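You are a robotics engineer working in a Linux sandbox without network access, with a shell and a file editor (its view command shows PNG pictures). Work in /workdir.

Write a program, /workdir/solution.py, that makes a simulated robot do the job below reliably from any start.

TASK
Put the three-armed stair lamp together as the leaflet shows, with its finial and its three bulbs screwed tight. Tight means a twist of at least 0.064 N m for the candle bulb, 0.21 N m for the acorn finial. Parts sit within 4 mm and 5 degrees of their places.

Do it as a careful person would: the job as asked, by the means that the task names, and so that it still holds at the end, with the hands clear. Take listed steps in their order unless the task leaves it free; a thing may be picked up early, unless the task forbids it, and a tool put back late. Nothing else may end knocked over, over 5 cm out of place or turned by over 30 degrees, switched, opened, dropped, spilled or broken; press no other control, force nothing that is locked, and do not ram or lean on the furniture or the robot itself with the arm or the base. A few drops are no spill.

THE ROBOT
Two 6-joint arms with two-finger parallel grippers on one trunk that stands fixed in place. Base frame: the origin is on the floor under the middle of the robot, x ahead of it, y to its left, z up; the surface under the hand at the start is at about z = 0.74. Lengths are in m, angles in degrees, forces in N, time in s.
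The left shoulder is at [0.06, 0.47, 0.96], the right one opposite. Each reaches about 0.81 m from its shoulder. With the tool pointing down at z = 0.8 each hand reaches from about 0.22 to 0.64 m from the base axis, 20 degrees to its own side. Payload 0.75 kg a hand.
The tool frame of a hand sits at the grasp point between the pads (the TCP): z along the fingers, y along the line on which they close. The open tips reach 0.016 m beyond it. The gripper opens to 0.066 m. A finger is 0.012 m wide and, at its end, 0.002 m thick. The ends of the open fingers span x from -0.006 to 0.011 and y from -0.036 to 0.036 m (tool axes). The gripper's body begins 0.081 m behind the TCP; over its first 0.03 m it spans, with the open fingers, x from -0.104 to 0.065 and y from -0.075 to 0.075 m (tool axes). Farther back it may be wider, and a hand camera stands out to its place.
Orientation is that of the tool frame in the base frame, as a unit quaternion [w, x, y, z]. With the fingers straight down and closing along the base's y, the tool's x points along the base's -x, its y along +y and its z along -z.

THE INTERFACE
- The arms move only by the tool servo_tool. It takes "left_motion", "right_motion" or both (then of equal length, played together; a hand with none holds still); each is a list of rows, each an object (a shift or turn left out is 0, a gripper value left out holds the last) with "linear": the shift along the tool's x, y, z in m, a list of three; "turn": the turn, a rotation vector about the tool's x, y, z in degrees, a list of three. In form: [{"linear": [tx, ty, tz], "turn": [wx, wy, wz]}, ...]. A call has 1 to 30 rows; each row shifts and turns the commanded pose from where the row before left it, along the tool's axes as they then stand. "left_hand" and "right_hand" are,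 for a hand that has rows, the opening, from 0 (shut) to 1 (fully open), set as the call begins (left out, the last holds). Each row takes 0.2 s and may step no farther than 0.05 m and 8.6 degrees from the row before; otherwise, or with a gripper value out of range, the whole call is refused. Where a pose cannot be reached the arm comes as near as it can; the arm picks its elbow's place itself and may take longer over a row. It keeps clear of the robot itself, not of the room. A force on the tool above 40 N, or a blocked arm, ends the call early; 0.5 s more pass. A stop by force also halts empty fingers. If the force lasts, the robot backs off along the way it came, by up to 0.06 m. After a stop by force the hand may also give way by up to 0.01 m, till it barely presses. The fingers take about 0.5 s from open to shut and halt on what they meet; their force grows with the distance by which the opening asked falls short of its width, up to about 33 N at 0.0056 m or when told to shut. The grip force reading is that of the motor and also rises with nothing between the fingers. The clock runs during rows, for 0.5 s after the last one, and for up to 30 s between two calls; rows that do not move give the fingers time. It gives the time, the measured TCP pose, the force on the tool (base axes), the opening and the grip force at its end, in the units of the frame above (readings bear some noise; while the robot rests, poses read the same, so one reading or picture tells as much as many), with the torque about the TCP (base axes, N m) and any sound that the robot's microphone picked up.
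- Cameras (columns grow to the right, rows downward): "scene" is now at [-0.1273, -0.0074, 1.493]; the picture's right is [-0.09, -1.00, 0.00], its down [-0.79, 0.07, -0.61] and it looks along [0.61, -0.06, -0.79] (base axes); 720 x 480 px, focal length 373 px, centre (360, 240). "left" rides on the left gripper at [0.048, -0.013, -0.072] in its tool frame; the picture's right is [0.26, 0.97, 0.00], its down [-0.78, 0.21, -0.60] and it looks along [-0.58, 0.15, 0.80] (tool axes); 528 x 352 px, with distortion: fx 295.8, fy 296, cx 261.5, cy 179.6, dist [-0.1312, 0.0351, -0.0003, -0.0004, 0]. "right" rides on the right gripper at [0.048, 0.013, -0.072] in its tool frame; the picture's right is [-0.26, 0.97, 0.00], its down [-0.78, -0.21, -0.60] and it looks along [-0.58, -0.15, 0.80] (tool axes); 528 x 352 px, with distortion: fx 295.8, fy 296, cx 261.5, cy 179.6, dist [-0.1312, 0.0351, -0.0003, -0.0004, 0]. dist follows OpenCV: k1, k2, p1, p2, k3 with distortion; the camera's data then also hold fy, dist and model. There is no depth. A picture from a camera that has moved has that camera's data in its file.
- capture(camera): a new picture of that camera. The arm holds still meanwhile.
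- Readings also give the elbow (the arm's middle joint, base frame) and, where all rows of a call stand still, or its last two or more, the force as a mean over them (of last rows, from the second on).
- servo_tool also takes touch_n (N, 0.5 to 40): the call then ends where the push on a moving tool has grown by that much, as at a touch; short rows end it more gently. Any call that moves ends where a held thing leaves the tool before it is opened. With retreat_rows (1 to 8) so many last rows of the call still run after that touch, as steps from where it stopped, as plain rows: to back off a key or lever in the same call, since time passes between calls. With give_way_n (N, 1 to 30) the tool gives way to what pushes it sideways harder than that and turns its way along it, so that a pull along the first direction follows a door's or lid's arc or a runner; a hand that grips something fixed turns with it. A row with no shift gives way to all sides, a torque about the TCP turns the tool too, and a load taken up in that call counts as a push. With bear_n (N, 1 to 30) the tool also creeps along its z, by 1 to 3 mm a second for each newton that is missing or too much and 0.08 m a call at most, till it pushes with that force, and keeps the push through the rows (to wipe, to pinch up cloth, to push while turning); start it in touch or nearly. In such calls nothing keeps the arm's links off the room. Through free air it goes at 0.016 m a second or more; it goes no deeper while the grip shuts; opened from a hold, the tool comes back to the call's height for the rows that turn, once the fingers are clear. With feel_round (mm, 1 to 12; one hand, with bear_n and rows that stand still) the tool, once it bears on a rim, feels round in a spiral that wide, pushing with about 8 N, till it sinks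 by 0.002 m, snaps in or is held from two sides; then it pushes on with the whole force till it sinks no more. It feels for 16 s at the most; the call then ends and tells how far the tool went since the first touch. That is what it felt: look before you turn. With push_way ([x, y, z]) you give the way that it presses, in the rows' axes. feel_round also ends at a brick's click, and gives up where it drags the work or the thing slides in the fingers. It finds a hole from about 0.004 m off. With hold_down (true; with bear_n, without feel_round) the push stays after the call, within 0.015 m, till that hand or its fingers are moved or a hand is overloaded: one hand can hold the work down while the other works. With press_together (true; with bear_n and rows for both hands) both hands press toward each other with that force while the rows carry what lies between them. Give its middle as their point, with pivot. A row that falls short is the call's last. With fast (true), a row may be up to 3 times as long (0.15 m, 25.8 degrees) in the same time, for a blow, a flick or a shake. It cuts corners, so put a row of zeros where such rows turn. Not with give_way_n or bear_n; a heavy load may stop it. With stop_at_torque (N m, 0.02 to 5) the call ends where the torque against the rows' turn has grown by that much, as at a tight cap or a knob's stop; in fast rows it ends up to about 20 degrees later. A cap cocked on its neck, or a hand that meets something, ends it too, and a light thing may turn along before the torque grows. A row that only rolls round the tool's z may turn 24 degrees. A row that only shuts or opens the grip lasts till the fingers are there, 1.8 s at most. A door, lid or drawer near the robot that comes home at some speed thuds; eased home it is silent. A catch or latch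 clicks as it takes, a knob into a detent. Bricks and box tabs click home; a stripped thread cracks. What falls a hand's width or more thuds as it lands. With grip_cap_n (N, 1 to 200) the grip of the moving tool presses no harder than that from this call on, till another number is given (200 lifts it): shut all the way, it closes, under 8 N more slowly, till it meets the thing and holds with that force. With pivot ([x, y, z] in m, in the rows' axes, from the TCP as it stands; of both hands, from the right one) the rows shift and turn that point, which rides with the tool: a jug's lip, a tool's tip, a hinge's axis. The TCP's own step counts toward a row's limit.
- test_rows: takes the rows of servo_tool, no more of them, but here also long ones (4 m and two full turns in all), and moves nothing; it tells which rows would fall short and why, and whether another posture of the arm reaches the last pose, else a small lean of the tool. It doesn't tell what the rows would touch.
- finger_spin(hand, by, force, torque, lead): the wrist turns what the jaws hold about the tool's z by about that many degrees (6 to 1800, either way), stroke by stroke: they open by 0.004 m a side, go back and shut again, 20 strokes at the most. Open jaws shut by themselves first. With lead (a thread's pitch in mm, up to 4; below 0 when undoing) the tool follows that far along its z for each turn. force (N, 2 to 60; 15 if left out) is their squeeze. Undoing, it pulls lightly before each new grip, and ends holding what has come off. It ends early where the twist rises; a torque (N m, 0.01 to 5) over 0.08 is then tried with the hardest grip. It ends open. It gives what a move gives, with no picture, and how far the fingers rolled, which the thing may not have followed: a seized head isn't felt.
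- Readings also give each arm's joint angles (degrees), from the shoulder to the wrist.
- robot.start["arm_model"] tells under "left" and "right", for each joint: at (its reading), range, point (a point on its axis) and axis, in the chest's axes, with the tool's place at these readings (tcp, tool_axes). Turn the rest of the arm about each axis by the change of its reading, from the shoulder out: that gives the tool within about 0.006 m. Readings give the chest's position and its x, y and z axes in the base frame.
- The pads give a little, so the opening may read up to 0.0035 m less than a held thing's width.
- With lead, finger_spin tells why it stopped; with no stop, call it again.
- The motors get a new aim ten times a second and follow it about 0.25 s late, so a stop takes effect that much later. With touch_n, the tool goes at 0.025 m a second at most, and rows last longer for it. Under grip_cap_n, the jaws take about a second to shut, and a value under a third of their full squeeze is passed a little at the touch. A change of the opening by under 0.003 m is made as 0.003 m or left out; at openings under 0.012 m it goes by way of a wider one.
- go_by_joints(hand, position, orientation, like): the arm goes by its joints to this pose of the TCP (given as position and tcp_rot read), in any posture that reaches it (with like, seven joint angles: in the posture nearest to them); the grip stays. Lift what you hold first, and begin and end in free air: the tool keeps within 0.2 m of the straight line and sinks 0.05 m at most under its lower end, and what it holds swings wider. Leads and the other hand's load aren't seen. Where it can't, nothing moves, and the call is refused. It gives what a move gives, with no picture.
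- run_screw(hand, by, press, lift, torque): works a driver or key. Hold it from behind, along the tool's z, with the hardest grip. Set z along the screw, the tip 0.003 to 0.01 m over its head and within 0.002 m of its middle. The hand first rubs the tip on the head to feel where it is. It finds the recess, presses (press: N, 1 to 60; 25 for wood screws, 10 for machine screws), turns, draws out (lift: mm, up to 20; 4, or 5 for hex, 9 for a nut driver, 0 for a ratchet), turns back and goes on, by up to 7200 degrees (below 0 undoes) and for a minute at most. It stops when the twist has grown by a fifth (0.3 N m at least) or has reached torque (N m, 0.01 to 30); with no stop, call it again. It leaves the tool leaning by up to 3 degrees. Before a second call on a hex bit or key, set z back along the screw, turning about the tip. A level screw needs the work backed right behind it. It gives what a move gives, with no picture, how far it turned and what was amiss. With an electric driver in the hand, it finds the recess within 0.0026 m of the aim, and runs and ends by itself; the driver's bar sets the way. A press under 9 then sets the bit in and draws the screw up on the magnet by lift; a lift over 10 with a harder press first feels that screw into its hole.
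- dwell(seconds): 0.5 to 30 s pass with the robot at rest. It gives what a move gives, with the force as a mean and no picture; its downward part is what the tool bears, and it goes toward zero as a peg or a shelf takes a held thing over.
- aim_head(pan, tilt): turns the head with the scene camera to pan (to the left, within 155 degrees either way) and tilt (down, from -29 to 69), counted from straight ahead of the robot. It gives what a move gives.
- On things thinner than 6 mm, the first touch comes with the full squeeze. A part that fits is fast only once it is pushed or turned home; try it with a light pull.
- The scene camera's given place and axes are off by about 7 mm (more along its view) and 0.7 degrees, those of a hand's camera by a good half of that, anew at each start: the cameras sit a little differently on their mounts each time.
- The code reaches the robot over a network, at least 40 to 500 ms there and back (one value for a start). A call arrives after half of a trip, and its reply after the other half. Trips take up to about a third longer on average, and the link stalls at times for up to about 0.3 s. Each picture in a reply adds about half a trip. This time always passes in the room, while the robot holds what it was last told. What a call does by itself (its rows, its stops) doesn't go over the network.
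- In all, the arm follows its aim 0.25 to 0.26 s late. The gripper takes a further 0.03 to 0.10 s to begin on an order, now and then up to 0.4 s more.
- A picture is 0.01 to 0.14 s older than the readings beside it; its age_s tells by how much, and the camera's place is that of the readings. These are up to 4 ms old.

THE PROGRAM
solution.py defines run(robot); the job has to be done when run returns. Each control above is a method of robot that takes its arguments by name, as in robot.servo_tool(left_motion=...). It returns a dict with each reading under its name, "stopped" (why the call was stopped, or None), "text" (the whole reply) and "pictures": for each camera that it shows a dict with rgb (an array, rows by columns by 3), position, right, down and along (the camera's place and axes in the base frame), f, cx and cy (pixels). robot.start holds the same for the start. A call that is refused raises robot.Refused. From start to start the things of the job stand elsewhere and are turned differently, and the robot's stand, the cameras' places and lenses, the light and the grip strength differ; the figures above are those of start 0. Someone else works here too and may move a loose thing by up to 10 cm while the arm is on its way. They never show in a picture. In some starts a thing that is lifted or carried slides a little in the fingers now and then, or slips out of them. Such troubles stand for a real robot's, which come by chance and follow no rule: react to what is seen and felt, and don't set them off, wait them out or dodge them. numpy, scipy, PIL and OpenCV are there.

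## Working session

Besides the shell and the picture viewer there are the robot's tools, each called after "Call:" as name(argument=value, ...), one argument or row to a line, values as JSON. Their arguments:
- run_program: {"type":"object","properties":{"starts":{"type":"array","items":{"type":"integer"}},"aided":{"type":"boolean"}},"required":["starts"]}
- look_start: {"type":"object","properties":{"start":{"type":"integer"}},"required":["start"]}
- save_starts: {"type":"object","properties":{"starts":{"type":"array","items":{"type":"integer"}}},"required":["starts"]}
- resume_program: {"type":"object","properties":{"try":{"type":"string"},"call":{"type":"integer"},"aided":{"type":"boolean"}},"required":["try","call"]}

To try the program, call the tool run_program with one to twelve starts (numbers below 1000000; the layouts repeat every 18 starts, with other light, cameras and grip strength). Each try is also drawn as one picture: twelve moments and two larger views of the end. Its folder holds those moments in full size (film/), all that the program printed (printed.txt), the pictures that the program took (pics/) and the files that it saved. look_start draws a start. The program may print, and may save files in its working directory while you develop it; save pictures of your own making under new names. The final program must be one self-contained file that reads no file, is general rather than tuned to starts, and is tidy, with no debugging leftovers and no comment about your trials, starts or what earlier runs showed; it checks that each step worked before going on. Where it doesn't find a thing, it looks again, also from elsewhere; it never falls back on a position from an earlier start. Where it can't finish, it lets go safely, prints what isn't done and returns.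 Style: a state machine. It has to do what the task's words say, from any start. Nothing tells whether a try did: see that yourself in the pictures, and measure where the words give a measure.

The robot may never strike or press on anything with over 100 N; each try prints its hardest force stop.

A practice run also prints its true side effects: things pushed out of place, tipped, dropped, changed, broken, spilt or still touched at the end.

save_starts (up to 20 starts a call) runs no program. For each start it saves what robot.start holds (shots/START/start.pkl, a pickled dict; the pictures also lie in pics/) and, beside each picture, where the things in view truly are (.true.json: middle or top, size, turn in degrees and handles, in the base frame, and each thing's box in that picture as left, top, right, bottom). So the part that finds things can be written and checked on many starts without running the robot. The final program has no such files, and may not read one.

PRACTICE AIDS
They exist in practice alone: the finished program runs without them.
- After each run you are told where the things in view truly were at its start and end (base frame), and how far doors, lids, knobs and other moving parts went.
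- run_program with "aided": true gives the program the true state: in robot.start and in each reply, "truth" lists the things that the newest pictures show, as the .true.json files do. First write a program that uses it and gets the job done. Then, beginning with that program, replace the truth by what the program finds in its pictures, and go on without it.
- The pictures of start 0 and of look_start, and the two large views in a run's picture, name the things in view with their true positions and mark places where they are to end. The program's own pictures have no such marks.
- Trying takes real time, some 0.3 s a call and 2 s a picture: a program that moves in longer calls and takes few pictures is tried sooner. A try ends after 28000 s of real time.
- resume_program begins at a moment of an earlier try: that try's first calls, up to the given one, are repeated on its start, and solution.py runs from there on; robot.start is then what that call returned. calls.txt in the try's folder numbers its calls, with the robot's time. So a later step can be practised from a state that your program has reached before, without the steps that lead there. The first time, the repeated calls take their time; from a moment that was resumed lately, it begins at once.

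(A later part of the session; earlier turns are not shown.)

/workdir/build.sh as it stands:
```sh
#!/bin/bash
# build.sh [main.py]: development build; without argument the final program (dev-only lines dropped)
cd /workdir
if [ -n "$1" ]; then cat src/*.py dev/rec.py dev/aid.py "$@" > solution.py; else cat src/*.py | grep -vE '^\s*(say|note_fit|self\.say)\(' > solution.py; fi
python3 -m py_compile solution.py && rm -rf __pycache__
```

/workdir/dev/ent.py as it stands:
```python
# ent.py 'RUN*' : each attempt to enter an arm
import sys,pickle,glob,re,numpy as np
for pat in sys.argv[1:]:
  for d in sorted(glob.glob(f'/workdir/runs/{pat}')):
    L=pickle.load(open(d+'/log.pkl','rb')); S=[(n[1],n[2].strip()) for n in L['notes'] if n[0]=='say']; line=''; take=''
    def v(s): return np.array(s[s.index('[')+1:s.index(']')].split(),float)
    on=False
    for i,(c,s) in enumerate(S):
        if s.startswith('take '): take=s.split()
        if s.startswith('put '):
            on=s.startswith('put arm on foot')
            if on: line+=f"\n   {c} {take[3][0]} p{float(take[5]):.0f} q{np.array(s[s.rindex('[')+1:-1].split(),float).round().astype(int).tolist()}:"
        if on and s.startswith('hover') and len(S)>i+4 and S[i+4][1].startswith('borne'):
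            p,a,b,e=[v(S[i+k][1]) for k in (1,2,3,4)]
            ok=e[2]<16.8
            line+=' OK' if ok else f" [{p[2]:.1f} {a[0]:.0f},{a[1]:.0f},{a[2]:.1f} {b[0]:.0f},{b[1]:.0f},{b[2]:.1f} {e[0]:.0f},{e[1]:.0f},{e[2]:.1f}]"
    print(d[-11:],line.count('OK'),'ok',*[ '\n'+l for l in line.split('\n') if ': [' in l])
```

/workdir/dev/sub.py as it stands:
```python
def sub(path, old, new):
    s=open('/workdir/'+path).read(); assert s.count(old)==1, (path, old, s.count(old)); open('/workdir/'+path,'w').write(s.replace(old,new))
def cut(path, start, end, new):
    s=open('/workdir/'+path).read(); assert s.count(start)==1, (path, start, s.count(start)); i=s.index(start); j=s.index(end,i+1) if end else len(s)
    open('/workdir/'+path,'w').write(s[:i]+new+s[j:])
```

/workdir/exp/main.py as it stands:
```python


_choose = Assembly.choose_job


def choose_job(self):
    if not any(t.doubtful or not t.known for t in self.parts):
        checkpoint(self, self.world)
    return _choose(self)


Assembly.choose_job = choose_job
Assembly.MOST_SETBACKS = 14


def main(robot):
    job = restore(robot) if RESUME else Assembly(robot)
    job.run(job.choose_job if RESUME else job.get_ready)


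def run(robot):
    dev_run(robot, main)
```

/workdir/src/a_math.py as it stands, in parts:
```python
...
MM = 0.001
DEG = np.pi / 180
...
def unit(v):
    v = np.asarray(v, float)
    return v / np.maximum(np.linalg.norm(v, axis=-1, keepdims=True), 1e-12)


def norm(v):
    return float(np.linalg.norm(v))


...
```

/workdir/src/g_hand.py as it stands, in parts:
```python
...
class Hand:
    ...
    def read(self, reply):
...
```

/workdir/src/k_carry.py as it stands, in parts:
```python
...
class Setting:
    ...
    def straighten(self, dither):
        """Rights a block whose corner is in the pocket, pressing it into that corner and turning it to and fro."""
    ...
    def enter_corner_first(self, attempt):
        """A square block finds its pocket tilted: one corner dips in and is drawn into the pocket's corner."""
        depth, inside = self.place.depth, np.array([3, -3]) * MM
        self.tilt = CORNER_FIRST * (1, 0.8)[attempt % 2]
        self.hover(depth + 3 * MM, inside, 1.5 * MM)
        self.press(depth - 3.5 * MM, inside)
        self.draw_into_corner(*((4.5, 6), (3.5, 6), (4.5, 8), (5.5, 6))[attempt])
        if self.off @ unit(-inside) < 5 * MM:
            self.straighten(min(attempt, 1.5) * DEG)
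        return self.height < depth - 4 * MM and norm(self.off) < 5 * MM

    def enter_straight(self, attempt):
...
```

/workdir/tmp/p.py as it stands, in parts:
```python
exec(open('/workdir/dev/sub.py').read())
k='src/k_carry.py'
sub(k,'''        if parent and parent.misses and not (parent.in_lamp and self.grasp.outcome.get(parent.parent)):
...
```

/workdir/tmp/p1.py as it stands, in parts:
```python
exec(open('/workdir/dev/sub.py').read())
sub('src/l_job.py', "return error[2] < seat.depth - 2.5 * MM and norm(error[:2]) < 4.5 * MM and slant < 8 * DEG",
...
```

```bash
cd /workdir; python3 - <<'E'
exec(open('dev/sub.py').read())
sub('src/k_carry.py','''        if self.off @ unit(-inside) < 5 * MM:
            self.straighten(min(attempt, 1.5) * DEG)
        return self.height < depth - 4 * MM and norm(self.off) < 5 * MM
''','''        if norm(self.off) > 6 * MM:
            return False
        self.straighten(min(attempt, 1.5) * DEG)
        return self.height < depth - 4 * MM
''')
E
./build.sh exp/main.py
```

```text
(no output)
```

Call:
run_program(
  starts=[114,115,116,118,119,120,121,122,123,124,125,127],
  aided=true,
)

```text
start 114: the program ran to its end; ended at 1757 s after 1111 calls; force stops 0; side effects: none; picture: runs/034_start114/film.png
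truly, at the start (base frame, m): lamp foot middle [0.492, -0.005, 0.834], turned -99.0 degrees; lamp arm middle [0.416, 0.457, 0.759], turned -101.0 degrees; fluted shade middle [0.58, -0.196, 0.78], turned 145.0 degrees; lamp arm middle [0.585, 0.418, 0.771], turned 168.0 degrees; fluted shade middle [0.339, -0.21, 0.78], turned -61.0 degrees; lamp arm middle [0.514, 0.215, 0.785], turned 2.0 degrees; fluted shade middle [0.478, -0.452, 0.78], turned -169.0 degrees; hub cover middle [0.365, 0.249, 0.754], turned -149.0 degrees; turned column middle [0.307, 0.388, 0.77], turned 160.0 degrees; candle bulb middle [0.323, -0.365, 0.753], turned 103.0 degrees; candle bulb middle [0.534, -0.321, 0.753], turned -10.0 degrees; candle bulb middle [0.334, -0.037, 0.753], turned -89.0 degrees; acorn finial middle [0.331, 0.1, 0.754], turned 144.0 degrees; bulb holder middle [0.44, -0.25, 0.75], turned -90.0 degrees; arm holder middle [0.506, 0.295, 0.757], turned -88.0 degrees; leaflet middle [0.693, 0.131, 0.873], turned -89.0 degrees
truly, at the end (base frame, m): lamp foot middle [0.327, 0.106, 0.834], turned -107.0 degrees; lamp arm middle [0.398, 0.085, 0.824], turned -16.0 degrees; fluted shade middle [0.246, 0.034, 0.865], turned -174.0 degrees; lamp arm middle [0.312, 0.178, 0.824], turned 102.0 degrees; fluted shade middle [0.432, 0.076, 0.865], turned 147.0 degrees; lamp arm middle [0.272, 0.057, 0.824], turned -139.0 degrees; fluted shade middle [0.306, 0.213, 0.865], turned 142.0 degrees; hub cover middle [0.327, 0.105, 0.842], turned 154.0 degrees; turned column middle [0.327, 0.106, 0.886], turned 125.0 degrees; candle bulb middle [0.305, 0.213, 0.879], turned -162.0 degrees; candle bulb middle [0.246, 0.033, 0.879], turned -32.0 degrees; candle bulb middle [0.432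, 0.076, 0.879], turned 49.0 degrees; acorn finial middle [0.327, 0.106, 0.935], turned 58.0 degrees; bulb holder middle [0.44, -0.25, 0.75], turned -90.0 degrees; arm holder middle [0.506, 0.295, 0.757], turned -88.0 degrees
Setback: the fingers did not close on the finial as they should.
Setback: the shade is not where it was.
The lamp is together.

start 115: the program ran to its end; ended at 1876 s after 1019 calls; force stops 0; side effects: none; picture: runs/034_start115/film.png
truly, at the start (base frame, m): lamp foot middle [0.515, 0.154, 0.834], turned -9.0 degrees; lamp arm middle [0.63, 0.538, 0.771], turned -162.0 degrees; fluted shade middle [0.572, -0.051, 0.78], turned -132.0 degrees; lamp arm middle [0.412, 0.298, 0.771], turned 23.0 degrees; fluted shade middle [0.556, -0.307, 0.78], turned -179.0 degrees; lamp arm middle [0.473, 0.57, 0.771], turned -31.0 degrees; fluted shade middle [0.404, -0.154, 0.78], turned 168.0 degrees; hub cover middle [0.377, 0.146, 0.754], turned 89.0 degrees; turned column middle [0.401, 0.421, 0.77], turned -34.0 degrees; candle bulb middle [0.412, -0.071, 0.753], turned -103.0 degrees; candle bulb middle [0.433, 0.015, 0.753], turned -66.0 degrees; candle bulb middle [0.356, 0.025, 0.753], turned 70.0 degrees; acorn finial middle [0.494, 0.02, 0.754], turned -180.0 degrees; bulb holder middle [0.49, -0.15, 0.75], turned -90.0 degrees; arm holder middle [0.538, 0.396, 0.757], turned -91.0 degrees; leaflet middle [0.737, 0.207, 0.873], turned -87.0 degrees
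truly, at the end (base frame, m): lamp foot middle [0.392, 0.21, 0.834], turned -12.0 degrees; lamp arm middle [0.406, 0.282, 0.824], turned 79.0 degrees; fluted shade middle [0.472, 0.135, 0.865], turned 136.0 degrees; lamp arm middle [0.446, 0.16, 0.824], turned -43.0 degrees; fluted shade middle [0.29, 0.176, 0.865], turned -14.0 degrees; lamp arm middle [0.322, 0.187, 0.824], turned -162.0 degrees; fluted shade middle [0.413, 0.317, 0.865], turned 86.0 degrees; hub cover middle [0.392, 0.209, 0.842], turned 86.0 degrees; turned column middle [0.392, 0.21, 0.886], turned -64.0 degrees; candle bulb middle [0.413, 0.317, 0.879], turned 25.0 degrees; candle bulb middle [0.472, 0.135, 0.879], turned 87.0 degrees; candle bulb middle [0.289, 0.175, 0.879], turned -64.0 degrees; acorn finial middle [0.392, 0.21, 0.935], turned -30.0 degrees; arm holder middle [0.542, 0.401, 0.757], turned -93.0 degrees
Setback: the cover does not seem to sit in its place.
Setback: the shade does not show in the fingers as it should.
The lamp is together.

start 116: the program ran to its end; ended at 1699 s after 1011 calls; force stops 0; side effects: none; picture: runs/034_start116/film.png
truly, at the start (base frame, m): lamp foot middle [0.435, 0.135, 0.834], turned 19.0 degrees; lamp arm middle [0.537, 0.522, 0.763], turned -33.0 degrees; fluted shade middle [0.301, -0.3, 0.78], turned 53.0 degrees; lamp arm middle [0.457, 0.431, 0.785], turned -6.0 degrees; fluted shade middle [0.43, -0.363, 0.78], turned -46.0 degrees; lamp arm middle [0.449, 0.352, 0.785], turned -6.0 degrees; fluted shade middle [0.585, -0.209, 0.78], turned -167.0 degrees; hub cover middle [0.286, 0.31, 0.754], turned -52.0 degrees; turned column middle [0.306, 0.501, 0.77], turned 174.0 degrees; candle bulb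 middle [0.478, -0.206, 0.753], turned 137.0 degrees; candle bulb middle [0.411, -0.28, 0.753], turned -77.0 degrees; candle bulb middle [0.27, 0.052, 0.753], turned 135.0 degrees; acorn finial middle [0.308, -0.166, 0.754], turned 39.0 degrees; bulb holder middle [0.39, -0.15, 0.75], turned -90.0 degrees; leaflet middle [0.654, 0.13, 0.873], turned -90.0 degrees; arm holder middle [0.451, 0.432, 0.757], turned -96.0 degrees
truly, at the end (base frame, m): lamp foot middle [0.319, 0.102, 0.834], turned 25.0 degrees; lamp arm middle [0.288, 0.169, 0.824], turned 115.0 degrees; fluted shade middle [0.428, 0.091, 0.865], turned -103.0 degrees; lamp arm middle [0.393, 0.095, 0.824], turned -5.0 degrees; fluted shade middle [0.272, 0.2, 0.865], turned 174.0 degrees; lamp arm middle [0.277, 0.041, 0.824], turned -125.0 degrees; fluted shade middle [0.258, 0.012, 0.865], turned 112.0 degrees; hub cover middle [0.32, 0.102, 0.842], turned -57.0 degrees; turned column middle [0.32, 0.101, 0.886], turned 123.0 degrees; candle bulb middle [0.273, 0.201, 0.879], turned -166.0 degrees; candle bulb middle [0.428, 0.092, 0.879], turned -103.0 degrees; candle bulb middle [0.257, 0.012, 0.879], turned -113.0 degrees; acorn finial middle [0.319, 0.102, 0.935], turned 127.0 degrees; arm holder middle [0.451, 0.432, 0.757], turned -96.0 degrees; bulb holder middle [0.39, -0.15, 0.75], turned -90.0 degrees
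Setback: the shade does not seem to sit in its place.
The lamp is together.

start 118: the program ran to its end; ended at 1730 s after 1023 calls; force stops 0; side effects: none; picture: runs/034_start118/film.png
truly, at the start (base frame, m): lamp foot middle [0.51, 0.002, 0.834], turned 15.0 degrees; lamp arm middle [0.613, 0.447, 0.771], turned 81.0 degrees; fluted shade middle [0.64, -0.414, 0.78], turned 10.0 degrees; lamp arm middle [0.548, 0.281, 0.779], turned -3.0 degrees; fluted shade middle [0.598, -0.155, 0.78], turned 125.0 degrees; lamp arm middle [0.379, 0.46, 0.771], turned -2.0 degrees; fluted shade middle [0.715, -0.272, 0.78], turned -140.0 degrees; hub cover middle [0.397, 0.161, 0.754], turned 4.0 degrees; turned column middle [0.594, 0.137, 0.77], turned 32.0 degrees; candle bulb middle [0.481, -0.384, 0.753], turned -81.0 degrees; candle bulb middle [0.599, -0.316, 0.753], turned 67.0 degrees; candle bulb middle [0.412, -0.248, 0.753], turned -130.0 degrees; acorn finial middle [0.386, 0.032, 0.754], turned -123.0 degrees; bulb holder middle [0.49, -0.25, 0.75], turned -90.0 degrees
truly, at the end (base frame, m): lamp foot middle [0.388, 0.162, 0.834], turned 10.0 degrees; lamp arm middle [0.376, 0.235, 0.824], turned 99.0 degrees; fluted shade middle [0.489, 0.122, 0.865], turned 140.0 degrees; lamp arm middle [0.331, 0.115, 0.824], turned -141.0 degrees; fluted shade middle [0.304, 0.093, 0.865], turned 176.0 degrees; lamp arm middle [0.457, 0.135, 0.824], turned -22.0 degrees; fluted shade middle [0.37, 0.27, 0.865], turned -116.0 degrees; hub cover middle [0.388, 0.161, 0.842], turned -15.0 degrees; turned column middle [0.388, 0.162, 0.886], turned -43.0 degrees; candle bulb middle [0.371, 0.27, 0.879], turned 1.0 degrees; candle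 bulb middle [0.303, 0.093, 0.879], turned -82.0 degrees; candle bulb middle [0.49, 0.122, 0.879], turned -119.0 degrees; acorn finial middle [0.388, 0.162, 0.935], turned -129.0 degrees; arm holder middle [0.511, 0.338, 0.757], turned -90.0 degrees; bulb holder middle [0.49, -0.25, 0.75], turned -90.0 degrees
Setback: the left hand was stopped: stopped in row 5 (left hand): the held thing left the tool; the commanded pose is now the measured one.
Setback: the shade does not seem to sit in its place.
The lamp is together.

start 119: the program ran to its end; ended at 1986 s after 1283 calls; force stops 0; side effects: none; picture: runs/034_start119/film.png
truly, at the start (base frame, m): lamp foot middle [0.413, 0.089, 0.834], turned 88.0 degrees; lamp arm middle [0.495, 0.467, 0.763], turned -72.0 degrees; fluted shade middle [0.358, -0.08, 0.78], turned 3.0 degrees; lamp arm middle [0.507, 0.318, 0.785], turned -1.0 degrees; fluted shade middle [0.554, -0.215, 0.78], turned 153.0 degrees; lamp arm middle [0.505, 0.238, 0.785], turned -1.0 degrees; fluted shade middle [0.348, -0.42, 0.78], turned 53.0 degrees; hub cover middle [0.353, 0.274, 0.754], turned -93.0 degrees; turned column middle [0.294, 0.093, 0.77], turned -70.0 degrees; candle bulb middle [0.484, -0.02, 0.753], turned -102.0 degrees; candle bulb middle [0.457, -0.069, 0.753], turned 138.0 degrees; candle bulb middle [0.735, -0.26, 0.753], turned 132.0 degrees; acorn finial middle [0.355, -0.202, 0.754], turned 28.0 degrees; bulb holder middle [0.44, -0.25, 0.75], turned -90.0 degrees; arm holder middle [0.501, 0.318, 0.757], turned -91.0 degrees; leaflet middle [0.688, 0.058, 0.873], turned -90.0 degrees
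truly, at the end (base frame, m): lamp foot middle [0.339, 0.15, 0.834], turned 82.0 degrees; lamp arm middle [0.385, 0.208, 0.824], turned 51.0 degrees; fluted shade middle [0.407, 0.234, 0.865], turned 174.0 degrees; lamp arm middle [0.266, 0.162, 0.824], turned 171.0 degrees; fluted shade middle [0.376, 0.048, 0.865], turned -140.0 degrees; lamp arm middle [0.365, 0.081, 0.824], turned -70.0 degrees; fluted shade middle [0.232, 0.168, 0.865], turned -90.0 degrees; hub cover middle [0.339, 0.15, 0.842], turned -118.0 degrees; turned column middle [0.339, 0.15, 0.886], turned 132.0 degrees; candle bulb middle [0.377, 0.048, 0.879], turned -37.0 degrees; candle bulb middle [0.407, 0.235, 0.879], turned 26.0 degrees; candle bulb middle [0.231, 0.167, 0.879], turned -176.0 degrees; acorn finial middle [0.339, 0.15, 0.935], turned 140.0 degrees; arm holder middle [0.5, 0.319, 0.757], turned -92.0 degrees; bulb holder middle [0.44, -0.25, 0.75], turned -90.0 degrees
Setback: the cover is not where it was.
Setback: the column does not find its way in.
Setback: the column does not find its way in.
Setback: the column does not find its way in.
The lamp is together.

start 120: the program ran to its end; ended at 2001 s after 1156 calls; force stops 0; side effects: none; picture: runs/034_start120/film.png
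truly, at the start (base frame, m): lamp foot middle [0.413, 0.08, 0.834], turned 115.0 degrees; lamp arm middle [0.428, 0.544, 0.771], turned -140.0 degrees; fluted shade middle [0.259, -0.119, 0.78], turned -97.0 degrees; lamp arm middle [0.437, 0.368, 0.785], turned -6.0 degrees; fluted shade middle [0.583, -0.216, 0.78], turned -152.0 degrees; lamp arm middle [0.538, 0.481, 0.771], turned -85.0 degrees; fluted shade middle [0.288, -0.267, 0.78], turned 153.0 degrees; hub cover middle [0.286, 0.348, 0.754], turned -104.0 degrees; turned column middle [0.278, 0.246, 0.77], turned 36.0 degrees; candle bulb middle [0.51, -0.362, 0.753], turned -180.0 degrees; candle bulb middle [0.264, -0.004, 0.753], turned 108.0 degrees; candle bulb middle [0.487, -0.231, 0.753], turned 167.0 degrees; acorn finial middle [0.352, -0.362, 0.754], turned -91.0 degrees; bulb holder middle [0.39, -0.2, 0.75], turned -90.0 degrees; leaflet middle [0.641, 0.078, 0.873], turned -92.0 degrees; arm holder middle [0.431, 0.369, 0.757], turned -96.0 degrees
truly, at the end (base frame, m): lamp foot middle [0.33, 0.115, 0.834], turned 111.0 degrees; lamp arm middle [0.261, 0.089, 0.824], turned -160.0 degrees; fluted shade middle [0.351, 0.222, 0.865], turned -149.0 degrees; lamp arm middle [0.388, 0.069, 0.824], turned -38.0 degrees; fluted shade middle [0.228, 0.079, 0.865], turned 151.0 degrees; lamp arm middle [0.344, 0.187, 0.824], turned 79.0 degrees; fluted shade middle [0.417, 0.048, 0.865], turned -21.0 degrees; hub cover middle [0.331, 0.115, 0.842], turned 129.0 degrees; turned column middle [0.331, 0.115, 0.886], turned 10.0 degrees; candle bulb middle [0.416, 0.047, 0.879], turned -59.0 degrees; candle bulb middle [0.228, 0.078, 0.879], turned 87.0 degrees; candle bulb middle [0.35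, 0.222, 0.879], turned 43.0 degrees; acorn finial middle [0.33, 0.115, 0.935], turned -148.0 degrees; arm holder middle [0.429, 0.368, 0.757], turned -96.0 degrees; bulb holder middle [0.392, -0.199, 0.75], turned -90.0 degrees
Setback: the column does not show in the fingers as it should.
Setback: the column does not show in the fingers as it should.
Setback: the column does not show in the fingers as it should.
Setback: the column does not show in the fingers as it should.
Setback: the column does not show in the fingers as it should.
Setback: the column does not show in the fingers as it should.
Setback: the left arm did not get where it was sent: stopped (left hand): the held thing left the tool; the commanded pose is now the measured one.
Setback: the left hand was stopped: stopped in row 6 (left hand): the held thing left the tool; the commanded pose is now the measured one.
Setback: the right hand was stopped: stopped in row 5 (right hand): the held thing left the tool; the commanded pose is now the measured one.
The lamp is together.

start 121: the program ran to its end; ended at 1692 s after 1036 calls; force stops 0; side effects: none; picture: runs/034_start121/film.png
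truly, at the start (base frame, m): lamp foot middle [0.487, 0.113, 0.834], turned -99.0 degrees; lamp arm middle [0.561, 0.499, 0.779], turned -92.0 degrees; fluted shade middle [0.335, 0.03, 0.78], turned -22.0 degrees; lamp arm middle [0.352, 0.285, 0.771], turned -129.0 degrees; fluted shade middle [0.329, -0.257, 0.78], turned 63.0 degrees; lamp arm middle [0.521, 0.279, 0.779], turned 4.0 degrees; fluted shade middle [0.555, -0.056, 0.78], turned -90.0 degrees; hub cover middle [0.311, 0.136, 0.754], turned -87.0 degrees; turned column middle [0.35, 0.422, 0.77], turned 72.0 degrees; candle bulb middle [0.465, -0.038, 0.753], turned 172.0 degrees; candle bulb middle [0.343, -0.072, 0.753], turned -15.0 degrees; candle bulb middle [0.343, -0.155, 0.753], turned -65.0 degrees; acorn finial middle [0.456, -0.387, 0.754], turned -22.0 degrees; bulb holder middle [0.44, -0.2, 0.75], turned -90.0 degrees; arm holder middle [0.503, 0.386, 0.757], turned -83.0 degrees
truly, at the end (base frame, m): lamp foot middle [0.343, 0.104, 0.834], turned -86.0 degrees; lamp arm middle [0.31, 0.038, 0.824], turned -117.0 degrees; fluted shade middle [0.452, 0.11, 0.865], turned -167.0 degrees; lamp arm middle [0.417, 0.108, 0.824], turned 3.0 degrees; fluted shade middle [0.284, 0.194, 0.865], turned -145.0 degrees; lamp arm middle [0.302, 0.165, 0.824], turned 124.0 degrees; fluted shade middle [0.293, 0.006, 0.865], turned -112.0 degrees; hub cover middle [0.344, 0.103, 0.842], turned -49.0 degrees; turned column middle [0.344, 0.104, 0.886], turned 12.0 degrees; candle bulb middle [0.282, 0.194, 0.879], turned -106.0 degrees; candle bulb middle [0.294, 0.006, 0.879], turned -151.0 degrees; candle bulb middle [0.452, 0.109, 0.879], turned -115.0 degrees; acorn finial middle [0.343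, 0.104, 0.935], turned 108.0 degrees; arm holder middle [0.505, 0.381, 0.757], turned -84.0 degrees; bulb holder middle [0.44, -0.2, 0.75], turned -90.0 degrees
Setback: the shade is not where it was.
Setback: the fingers did not close on the arm as they should.
The lamp is together.

start 122: the program ran to its end; ended at 1524 s after 943 calls; force stops 0; side effects: none; picture: runs/034_start122/film.png
truly, at the start (base frame, m): lamp foot middle [0.476, -0.004, 0.834], turned 156.0 degrees; lamp arm middle [0.522, 0.422, 0.771], turned 166.0 degrees; fluted shade middle [0.524, -0.15, 0.78], turned -123.0 degrees; lamp arm middle [0.514, 0.291, 0.785], turned -3.0 degrees; fluted shade middle [0.523, -0.308, 0.78], turned -3.0 degrees; lamp arm middle [0.519, 0.201, 0.765], turned 133.0 degrees; fluted shade middle [0.346, -0.181, 0.78], turned -178.0 degrees; hub cover middle [0.348, 0.252, 0.754], turned 81.0 degrees; turned column middle [0.329, 0.427, 0.77], turned 95.0 degrees; candle bulb middle [0.72, -0.294, 0.753], turned -75.0 degrees; candle bulb middle [0.315, 0.061, 0.753], turned -146.0 degrees; candle bulb middle [0.333, -0.331, 0.753], turned 114.0 degrees; acorn finial middle [0.585, -0.228, 0.754], turned -31.0 degrees; bulb holder middle [0.44, -0.25, 0.75], turned -90.0 degrees; arm holder middle [0.509, 0.291, 0.757], turned -93.0 degrees; leaflet middle [0.701, 0.022, 0.873], turned -90.0 degrees
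truly, at the end (base frame, m): lamp foot middle [0.335, 0.058, 0.834], turned 146.0 degrees; lamp arm middle [0.304, 0.125, 0.824], turned 115.0 degrees; fluted shade middle [0.273, -0.031, 0.865], turned -157.0 degrees; lamp arm middle [0.293, -0.002, 0.824], turned -125.0 degrees; fluted shade middle [0.443, 0.049, 0.865], turned 155.0 degrees; lamp arm middle [0.409, 0.052, 0.824], turned -5.0 degrees; fluted shade middle [0.288, 0.158, 0.865], turned 41.0 degrees; hub cover middle [0.335, 0.058, 0.842], turned 97.0 degrees; turned column middle [0.336, 0.058, 0.886], turned 45.0 degrees; candle bulb middle [0.289, 0.157, 0.879], turned 151.0 degrees; candle bulb middle [0.273, -0.031, 0.879], turned -180.0 degrees; candle bulb middle [0.444, 0.049, 0.879], turned -89.0 degrees; acorn finial middle [0.335, 0.058, 0.935], turned -110.0 degrees; bulb holder middle [0.44, -0.25, 0.75], turned -90.0 degrees; arm holder middle [0.509, 0.291, 0.757], turned -93.0 degrees
The lamp is together.

start 123: the program ran to its end; ended at 1946 s after 1117 calls; force stops 0; side effects: none; picture: runs/034_start123/film.png
truly, at the start (base frame, m): lamp foot middle [0.446, 0.074, 0.834], turned 4.0 degrees; lamp arm middle [0.316, 0.454, 0.771], turned -10.0 degrees; fluted shade middle [0.308, -0.09, 0.78], turned 114.0 degrees; lamp arm middle [0.45, 0.342, 0.785], turned 0.0 degrees; fluted shade middle [0.267, -0.307, 0.78], turned -42.0 degrees; lamp arm middle [0.453, 0.17, 0.759], turned 174.0 degrees; fluted shade middle [0.623, -0.351, 0.78], turned 56.0 degrees; hub cover middle [0.268, 0.2, 0.754], turned -171.0 degrees; turned column middle [0.456, 0.567, 0.77], turned 90.0 degrees; candle bulb middle [0.45, -0.046, 0.753], turned -109.0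 degrees; candle bulb middle [0.579, -0.201, 0.753], turned -20.0 degrees; candle bulb middle [0.41, -0.374, 0.753], turned -109.0 degrees; acorn finial middle [0.382, -0.046, 0.754], turned -99.0 degrees; arm holder middle [0.444, 0.342, 0.757], turned -90.0 degrees; leaflet middle [0.654, 0.08, 0.873], turned -90.0 degrees; bulb holder middle [0.39, -0.2, 0.75], turned -90.0 degrees
truly, at the end (base frame, m): lamp foot middle [0.315, 0.1, 0.834], turned -6.0 degrees; lamp arm middle [0.247, 0.071, 0.824], turned -157.0 degrees; fluted shade middle [0.402, 0.038, 0.865], turned -148.0 degrees; lamp arm middle [0.324, 0.173, 0.824], turned 82.0 degrees; fluted shade middle [0.214, 0.057, 0.865], turned -141.0 degrees; lamp arm middle [0.375, 0.057, 0.824], turned -35.0 degrees; fluted shade middle [0.329, 0.209, 0.865], turned 21.0 degrees; hub cover middle [0.315, 0.1, 0.842], turned -60.0 degrees; turned column middle [0.314, 0.101, 0.886], turned 18.0 degrees; candle bulb middle [0.329, 0.208, 0.879], turned 17.0 degrees; candle bulb middle [0.404, 0.037, 0.879], turned -65.0 degrees; candle bulb middle [0.215, 0.057, 0.879], turned -177.0 degrees; acorn finial middle [0.315, 0.1, 0.935], turned -113.0 degrees; arm holder middle [0.444, 0.343, 0.757], turned -91.0 degrees; bulb holder middle [0.39, -0.2, 0.75], turned -90.0 degrees
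Setback: the right hand was stopped: stopped in row 7 (right hand): the held thing left the tool; the commanded pose is now the measured one.
The lamp is together.

start 124: the program ran to its end; ended at 909 s after 523 calls; force stops 0; side effects: none; picture: runs/034_start124/film.png
truly, at the start (base frame, m): lamp foot middle [0.47, 0.019, 0.834], turned -4.0 degrees; lamp arm middle [0.487, 0.461, 0.771], turned 104.0 degrees; fluted shade middle [0.349, -0.119, 0.78], turned -75.0 degrees; lamp arm middle [0.533, 0.263, 0.779], turned 64.0 degrees; fluted shade middle [0.584, -0.273, 0.78], turned -172.0 degrees; lamp arm middle [0.363, 0.443, 0.771], turned 21.0 degrees; fluted shade middle [0.383, -0.4, 0.78], turned -89.0 degrees; hub cover middle [0.335, 0.265, 0.754], turned -157.0 degrees; turned column middle [0.299, 0.102, 0.77], turned 32.0 degrees; candle bulb middle [0.648, -0.394, 0.753], turned 136.0 degrees; candle bulb middle [0.549, -0.156, 0.753], turned -31.0 degrees; candle bulb middle [0.31, -0.277, 0.753], turned 93.0 degrees; acorn finial middle [0.333, 0.0, 0.754], turned 106.0 degrees; bulb holder middle [0.44, -0.25, 0.75], turned -90.0 degrees; arm holder middle [0.489, 0.3, 0.757], turned -90.0 degrees; leaflet middle [0.704, 0.03, 0.873], turned -90.0 degrees
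truly, at the end (base frame, m): lamp foot middle [0.333, 0.113, 0.834], turned -5.0 degrees; lamp arm middle [0.507, 0.046, 0.759], turned 87.0 degrees; fluted shade middle [0.349, -0.119, 0.78], turned -75.0 degrees; lamp arm middle [0.266, 0.082, 0.824], turned -155.0 degrees; fluted shade middle [0.584, -0.273, 0.78], turned -172.0 degrees; lamp arm middle [0.339, 0.187, 0.823], turned 85.0 degrees; fluted shade middle [0.383, -0.4, 0.78], turned -89.0 degrees; hub cover middle [0.652, 0.375, 0.754], turned -157.0 degrees; turned column middle [0.564, -0.091, 0.77], turned 3.0 degrees; candle bulb middle [0.648, -0.394, 0.753], turned 136.0 degrees; candle bulb middle [0.549, -0.156, 0.753], turned -31.0 degrees; candle bulb middle [0.31, -0.277, 0.753], turned 93.0 degrees; acorn finial middle [0.474, -0.109, 0.754], turned -44.0 degrees; arm holder middle [0.489, 0.3, 0.757], turned -90.0 degrees; bulb holder middle [0.44, -0.25, 0.75], turned -90.0 degrees
Setback: no free way for the left hand.
Setback: no free way for the left hand.
Setback: the arm is not where it was.
Setback: no free way for the left hand.
Setback: no free way for the left hand.
Setback: no free way for the left hand.
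Setback: the left hand has run into something.
Setback: the left hand has run into something.
Setback: the left hand has run into something.
Setback: the left hand has run into something.
Setback: the arm cannot be set down as it is held.
Setback: the arm cannot be set down as it is held.
Setback: the arm cannot be set down as it is held.
Setback: the arm cannot be set down as it is held.
Not done: shade, shade, shade, arm, cover, bulb, bulb, bulb, column, finial.

start 125: the program ran to its end; ended at 1607 s after 1006 calls; force stops 0; side effects: none; picture: runs/034_start125/film.png
truly, at the start (base frame, m): lamp foot middle [0.381, -0.095, 0.834], turned -90.0 degrees; lamp arm middle [0.493, 0.416, 0.771], turned -13.0 degrees; fluted shade middle [0.507, -0.127, 0.78], turned -63.0 degrees; lamp arm middle [0.49, 0.043, 0.771], turned -171.0 degrees; fluted shade middle [0.709, -0.311, 0.78], turned -50.0 degrees; lamp arm middle [0.481, 0.188, 0.785], turned -1.0 degrees; fluted shade middle [0.558, -0.33, 0.78], turned 129.0 degrees; hub cover middle [0.33, 0.073, 0.754], turned 82.0 degrees; turned column middle [0.33, 0.163, 0.77], turned 176.0 degrees; candle bulb middle [0.329, -0.298, 0.753], turned -87.0 degrees; candle bulb middle [0.6, -0.428, 0.753], turned 126.0 degrees; candle bulb middle [0.368, -0.409, 0.753], turned 139.0 degrees; acorn finial middle [0.325, -0.207, 0.754], turned -93.0 degrees; leaflet middle [0.678, 0.019, 0.873], turned -93.0 degrees; bulb holder middle [0.44, -0.3, 0.75], turned -90.0 degrees; arm holder middle [0.477, 0.268, 0.757], turned -91.0 degrees
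truly, at the end (base frame, m): lamp foot middle [0.335, 0.05, 0.834], turned -87.0 degrees; lamp arm middle [0.408, 0.055, 0.824], turned 4.0 degrees; fluted shade middle [0.284, -0.046, 0.865], turned -48.0 degrees; lamp arm middle [0.3, -0.015, 0.824], turned -119.0 degrees; fluted shade middle [0.443, 0.059, 0.865], turned -18.0 degrees; lamp arm middle [0.296, 0.113, 0.824], turned 122.0 degrees; fluted shade middle [0.277, 0.143, 0.865], turned 55.0 degrees; hub cover middle [0.335, 0.05, 0.842], turned 85.0 degrees; turned column middle [0.335, 0.05, 0.886], turned -79.0 degrees; candle bulb middle [0.277, 0.143, 0.879], turned -109.0 degrees; candle bulb middle [0.283, -0.046, 0.879], turned -36.0 degrees; candle bulb middle [0.444, 0.058, 0.879], turned -62.0 degrees; acorn finial middle [0.335, 0.05, 0.935], turned -149.0 degrees; bulb holder middle [0.44, -0.3, 0.75], turned -90.0 degrees; arm holder middle [0.477, 0.269, 0.757], turned -91.0 degrees
Setback: the left hand was stopped: stopped in row 9 (left hand): the held thing left the tool; the commanded pose is now the measured one.
Setback: the foot is not where it was.
The lamp is together.

start 127: the program ran to its end; ended at 669 s after 438 calls; force stops 0; side effects: none; picture: runs/034_start127/film.png
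truly, at the start (base frame, m): lamp foot middle [0.422, 0.01, 0.834], turned -83.0 degrees; lamp arm middle [0.49, 0.486, 0.771], turned -86.0 degrees; fluted shade middle [0.323, -0.254, 0.78], turned 109.0 degrees; lamp arm middle [0.608, 0.325, 0.771], turned -104.0 degrees; fluted shade middle [0.424, -0.478, 0.78], turned -167.0 degrees; lamp arm middle [0.342, 0.342, 0.771], turned -9.0 degrees; fluted shade middle [0.646, -0.287, 0.78], turned 163.0 degrees; hub cover middle [0.331, 0.211, 0.754], turned 173.0 degrees; turned column middle [0.385, 0.465, 0.77], turned 95.0 degrees; candle bulb middle [0.341, -0.346, 0.753], turned -113.0 degrees; candle bulb middle [0.506, -0.178, 0.753], turned -121.0 degrees; candle bulb middle [0.324, -0.134, 0.753], turned -10.0 degrees; acorn finial middle [0.544, 0.053, 0.754], turned 158.0 degrees; bulb holder middle [0.44, -0.25, 0.75], turned -90.0 degrees; arm holder middle [0.462, 0.297, 0.757], turned -89.0 degrees; leaflet middle [0.704, 0.03, 0.873], turned -90.0 degrees
truly, at the end (base frame, m): lamp foot middle [0.348, 0.055, 0.834], turned -86.0 degrees; lamp arm middle [0.49, 0.486, 0.771], turned -86.0 degrees; fluted shade middle [0.323, -0.254, 0.78], turned 109.0 degrees; lamp arm middle [0.307, 0.117, 0.795], turned 124.0 degrees; fluted shade middle [0.424, -0.478, 0.78], turned -167.0 degrees; lamp arm middle [0.342, 0.342, 0.771], turned -9.0 degrees; fluted shade middle [0.646, -0.287, 0.78], turned 163.0 degrees; hub cover middle [0.608, 0.473, 0.754], turned -154.0 degrees; turned column middle [0.385, 0.465, 0.77], turned 95.0 degrees; candle bulb middle [0.341, -0.346, 0.753], turned -113.0 degrees; candle bulb middle [0.506, -0.178, 0.753], turned -121.0 degrees; candle bulb middle [0.324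, -0.134, 0.753], turned -10.0 degrees; acorn finial middle [0.563, 0.141, 0.754], turned 1.0 degrees; arm holder middle [0.462, 0.297, 0.757], turned -89.0 degrees; bulb holder middle [0.44, -0.25, 0.75], turned -90.0 degrees
Setback: the arm is nowhere to be seen.
Setback: the arm is nowhere to be seen.
Not done: shade, shade, shade, arm, arm, arm, cover, bulb, bulb, bulb, column, finial.
```

```bash
cd /workdir; cp -r src src_bak_ctx15; python3 dev/ent.py '034*' | cut -c1-220; python3 dev/brief.py 034_start127 | cut -c1-220; python3 dev/brief.py 034_start124 | cut -c1-220
```

```text
34_start114 3 ok
34_start115 3 ok
34_start116 3 ok
34_start118 3 ok
34_start119 3 ok
34_start120 3 ok
34_start121 3 ok
34_start122 3 ok
34_start123 3 ok
34_start124 2 ok
34_start125 3 ok
34_start127 1 ok

== 034_start127 438
56 site [340. 60.] cost 19.89 False ['cover', 'finial']
56 cover 10 l p0 y315 c0.0 ->None(600,475) c0.0 relT  lean 0/0
87 site [340. 60.] cost 14.39 False ['finial']
87 finial 15 l p68 y0 c0.83 ->None(555,126) c0.9 relT  lean 89/90
120 site [340. 60.] cost 14.37 False []
120 foot 3 r p30 y45 c0.3 relT  lean 0/0
145 site [342.65 58.24] cost 10.05 True []
145 arm 9 l p25 y180 c0.38 ->foot(282,148) c1.58 relT [2.1 1.93 15.07] lean 4/?
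199 arm 9 l p20 y180 c0.55 push [3.21 -4.52 -4.33] [survey 218] [survey 227] [survey 256] !!327 the arm is nowhere to be seen [survey 328] [survey 336] [survey 364] !!435 the arm is nowhere to be seen

== 034_start124 523
50 site [330. 110.] cost 28.07 False ['cover', 'column', 'finial']
50 column 14 r p22 y75 c0.17 ->None(555,-95) c0.16 relT  lean 0/0
83 site [330. 110.] cost 22.52 False ['cover', 'finial']
83 cover 10 l p8 y0 c0.05 ->None(645,370) c0.2 relT  lean 0/0
114 site [330. 110.] cost 20.04 False ['finial']
114 finial 15 r p90 y0 c0.4 ->None(452,-123) c0.3 relT  lean 90/90
145 site [330. 110.] cost 17.54 False []
145 foot 3 r p30 y90 c0.3 relT  lean 0/0
170 site [327.42 112.34] cost 12.06 True []
170 arm 9 l p25 y180 c0.43 ->foot(229,66) c1.47 !!186 no free way for the left hand ->foot(229,66) c1.67 !!187 no free way for the left hand ->None(544,292) c1.65 relT  lean 2/0
204 site [327.3 111.79] cost 12.05 True []
204 arm 8 l p25 y180 c0.47 !!208 the arm is not where it was
212 site [327.38 111.82] cost 12.06 True []
212 arm 7 l p25 y180 c0.49 ->foot(229,66) c1.17 !!224 no free way for the left hand ->foot(229,66) c1.29 !!225 no free way for the left hand ->None(476,493) c1.56 relF  lean 0/52
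244 site [327.48 111.85] cost 12.07 True []
244 arm 9 l p25 y180 c2.35 ->foot(229,66) c2.25 !!256 no free way for the left hand ->foot(229,66) c3.03 relF [-0.7 0.5 13.99] lean 2/2
288 arm 9 l p20 y180 c0.76 push [0.77 -0.62 1.86]
303 arm 8 l p25 y180 c4.59 !!315 the left hand has run into something
318 arm 8 l p20 y180 c6.44 !!326 the left hand has run into something
329 arm 8 l p20 y180 c6.71 !!336 the left hand has run into something
339 arm 7 l p-30 y255 c2.14 ->None(453,43) c2.42 relT  lean 56/57
370 arm 8 l p20 y180 c7.03 !!382 the left hand has run into something
385 arm 8 l p20 y180 c5.48 ->foot(338,220) c4.04 relT [-5. 1.64 12.34] lean 3/2
416 arm 8 l p25 y180 c1.31 push [1.15 -3.25 2.06]
431 arm 7 l p-30 y270 c0.41 ->None(528,112) c1.1 relT  lean 56/57
459 arm 7 l p-60 y240 c1.13 ->None(513,37) c3.03 relT  lean 56/57
487 arm 7 l p-25 y0 c5.34 !!500 the arm cannot be set down as it is held !!501 the arm cannot be set down as it is held !!502 the arm cannot be set down as it is held !!503 the arm cannot be set down as it is held ->None
```

View /workdir/runs/034_start127/film.png

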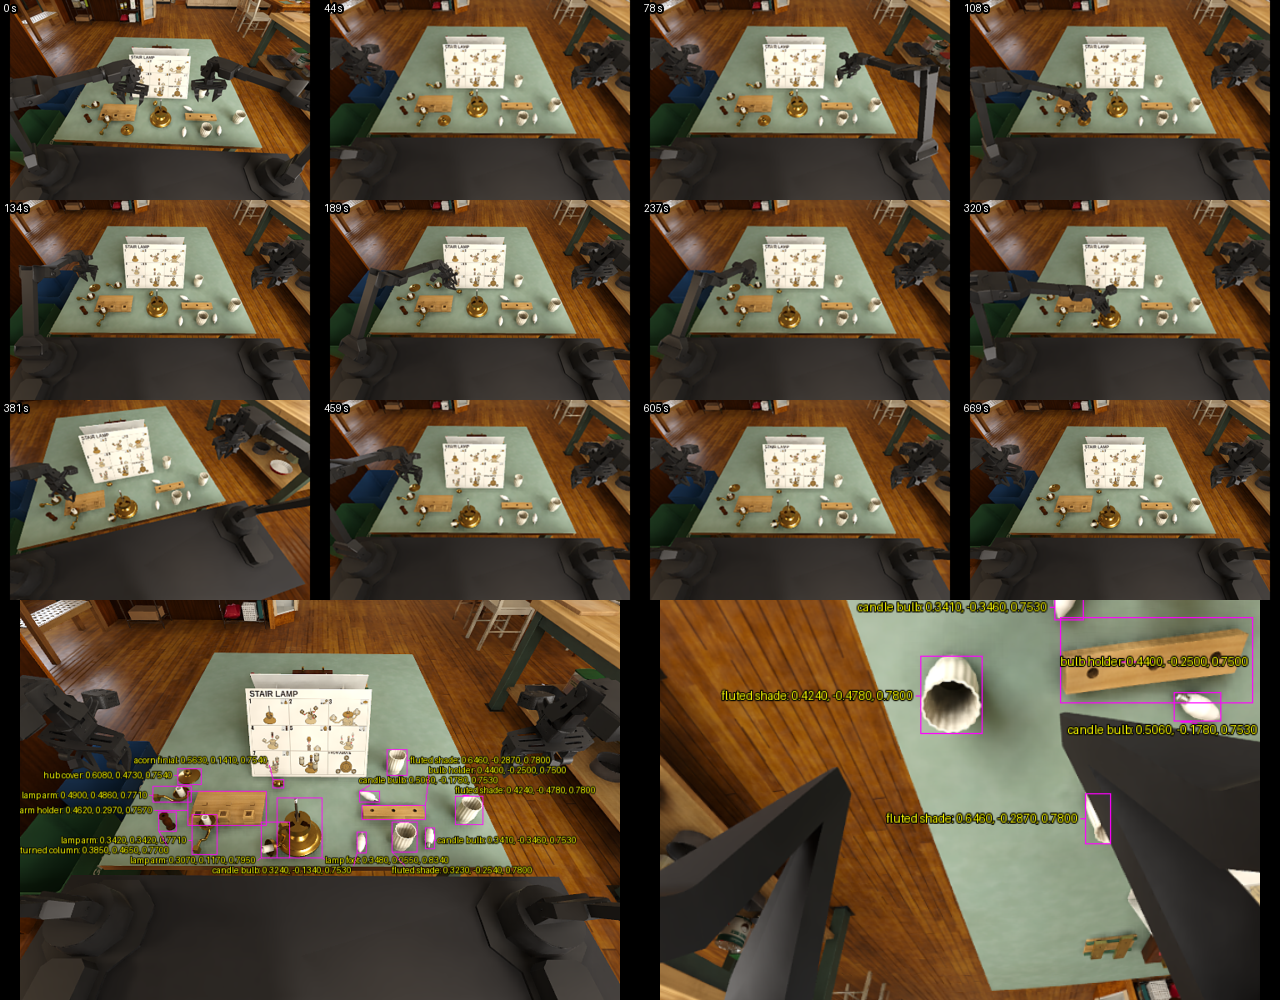

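```bash
cd /workdir; python3 dev/lg.py 034_start127 160 222 | cut -c1-200; cat dev/ov.py | head -40
```

```text
161 in hand [-0.    0.18 -0.    0.92 -0.45  0.21] sag [-0.04  1.69  0.44  0.36  0.17  0.23]
161 STATE set_down
161 put arm on foot [281.66 148.28 857.24] cost 1.58 [ 55.1   19.06 109.43   3.47  24.68   2.03]
169   seen [ 5.63  4.36 39.93] virtual [ 5.9   4.78 40.26] tilt [ 0.32 -1.08 -0.43] F [ 3.08  0.45 -1.5 ] e 0.8
171   seen [ 3.19 -4.8  30.65] virtual [ 3.36 -4.72 30.71] tilt [-9.02 -9.19  0.1 ] F [ 2.8  -0.33 -0.6 ] e 0.5
174   hover [ 3.25 -3.95 23.27] virtual [ 3.24 -3.95 23.27] tilt [-8.85 -8.77  0.16] F [-2.02  0.05 -0.3 ] e 0.3
175   pressed [ 3.34 -3.7  19.41] virtual [ 3.01 -3.01 17.3 ] tilt [-9.15 -8.41  0.13] F [ 3.51 -0.7   4.1 ] e 0.9
176   borne [ 4.07  0.45 16.95] virtual [ 2.81  6.15 13.93] tilt [ -8.9  -10.03   0.08] F [ 7.03 -1.76  3.41] e 0.8
177   borne [ 6.2   0.52 15.25] virtual [ 6.5   7.32 11.77] tilt [-8.9  -9.48  0.07] F [ 1.27 -0.62 -4.5 ] e 1.3
180   seen [ 7.28  0.63 28.42] virtual [ 7.6   0.5  28.71] tilt [-8.78 -9.83 -0.52] F [-0.02  0.5  -3.6 ] e 0.9
182   seen [ 2.22 -3.95 34.84] virtual [ 2.12 -3.83 35.12] tilt [-7.21 -7.38  0.25] F [-3.07  0.29 -1.8 ] e 0.4
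186   hover [ 2.85 -3.08 24.12] virtual [ 2.82 -3.08 24.13] tilt [-7.05 -5.94 -0.19] F [0.25 0.19 0.2 ] e 0.1
187   pressed [ 0.94 -3.2  19.34] virtual [ 2.99 -3.02 17.29] tilt [-7.04 -5.5  -0.05] F [0.39 0.58 5.5 ] e 1.5
188   borne [ 0.05  0.83 18.14] virtual [ 3.09  5.93 13.76] tilt [-6.92 -7.32  0.45] F [ 6.28 -2.86  4.11] e 1.3
189   borne [ 1.45  0.1  16.6 ] virtual [ 3.29  6.03 12.36] tilt [-7.17 -7.51  0.11] F [ 3.48 -0.93  1.6 ] e 0.4
190   borne [ 2.85 -0.07 12.91] virtual [7.   0.14 4.13] tilt [ 0.08 -0.1  -0.26] F [ 7.46 -0.76 13.51] e 3.3
191   pressed [ 3.05 -0.33 11.34] virtual [-0.   -0.01  9.01] tilt [ 0.14 -2.07  0.11] F [13.23 -1.2   7.32] e 1.3
192   borne [ 3.15 -0.09 10.01] virtual [ 1.92 -0.05  7.44] tilt [-0.56 -1.75  0.39] F [ 3.63 -0.55 -1.6 ] e 0.9
193   seen [3.45 0.65 9.95] virtual [2.1  1.06 7.62] tilt [-0.47 -1.78  0.42] F [ 3.63 -0.54 -1.6 ] e 0.9
193 STATE let_go
198 released True [ 2.1   1.93 15.07] 3.68 []
199 STATE choose_job
199 STATE fasten
199 take arm 9 left pitch 20.0 yaw 180.0 cost 0.55 [ 54.67  20.57 105.15   2.95  32.15   2.15]
207 settled [-0.01  1.13  0.24  0.16 -0.33  0.29]
210 pushed [ 3.21 -4.52 -4.33] [ 0.7 -1.3  5.3] []
213 STATE choose_job
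213 STATE inspect
216 find arm 9 0.35 False [318.56 127.98 759.19]
216 find arm 9 0.41 False [322.52 127.34 746.96]
218 find arm 9 0.45 False [328.23 125.08 749.38]
218 find arm 9 0.45 False [326.31 125.72 752.34]
218 STATE survey
222 find arm 9 0.52 False [332.57 128.2  755.06]
222 STATE choose_job
222 STATE inspect
# ov.py RUN calls(list expr) [cols] [scale] [-n no overlay]: pictures with believed edges -> tmp/a.png
import sys,pickle,glob,os
sys.path.insert(0,'/workdir/dev'); from mont import mont
for f in sorted(glob.glob('/workdir/src/[a-e]_*.py')): exec(open(f).read())
a=[x for x in sys.argv[1:] if not x.startswith('-')]
d=glob.glob(f'/workdir/runs/*{a[0]}')[-1]; L=pickle.load(open(d+'/log.pkl','rb'))
want=eval(a[1]); cols=int(a[2]) if len(a)>2 else 2; sc=float(a[3]) if len(a)>3 else 1
kinds=catalogue(); looks={n[1]:n for n in L['notes'] if n[0]=='look'}
ims=[];labs=[]
files=dict(zip([i+1 for i,c in enumerate(L['calls']) if c[0]=='capture'],[f for f in sorted(glob.glob(d+'/pics/*.png'),key=lambda f:int(os.path.basename(f).split('_')[0])) if not os.path.basename(f).startswith('000')]))
for c in want:
    if c>len(L['calls']) or L['calls'][c-1][0]!='capture': continue
    cam=L['calls'][c-1][1]['camera']; p=dict(L['calls'][c-1][2]['pictures'][cam])
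    p['rgb']=cv2.imread(files[c])[:,:,::-1]
    im=cv2.resize(np.ascontiguousarray(p['rgb']),None,fx=sc,fy=sc,interpolation=cv2.INTER_CUBIC if sc>1 else cv2.INTER_AREA)
    if c in looks and '-n' not in sys.argv:
        n=looks[c]; v=View(p,n[3],np.array([137.,150,124]))
        for i,name,T,o in n[4]:
            ct=Contour(v,kinds[name].shape,T,[(kinds[m].shape,U) for j,m,U,_ in n[4] if j!=i and norm(U[:3,3]-T[:3,3])<.25],spacing=4)
            col={True:(0,255,0),False:(255,0,0),None:(255,0,255),'-':(0,128,255)}[o]
            for x,y in ct.found: im[min(int((y+.5)*sc),im.shape[0]-1),min(int((x+.5)*sc),im.shape[1]-1)]=col
    if cam!='scene': im=im[::-1,::-1]
    crop=[x for x in sys.argv if x.startswith('-x')]
    if crop: x0,y0,x1,y1=[int(float(t)*sc) for t in crop[0][2:].split(',')]; im=im[y0:y1,x0:x1]
    ims.append(im); labs.append(f'{c} {cam}')
mont(ims,cols,'/workdir/tmp/a.png',1,labs); print(labs)
```

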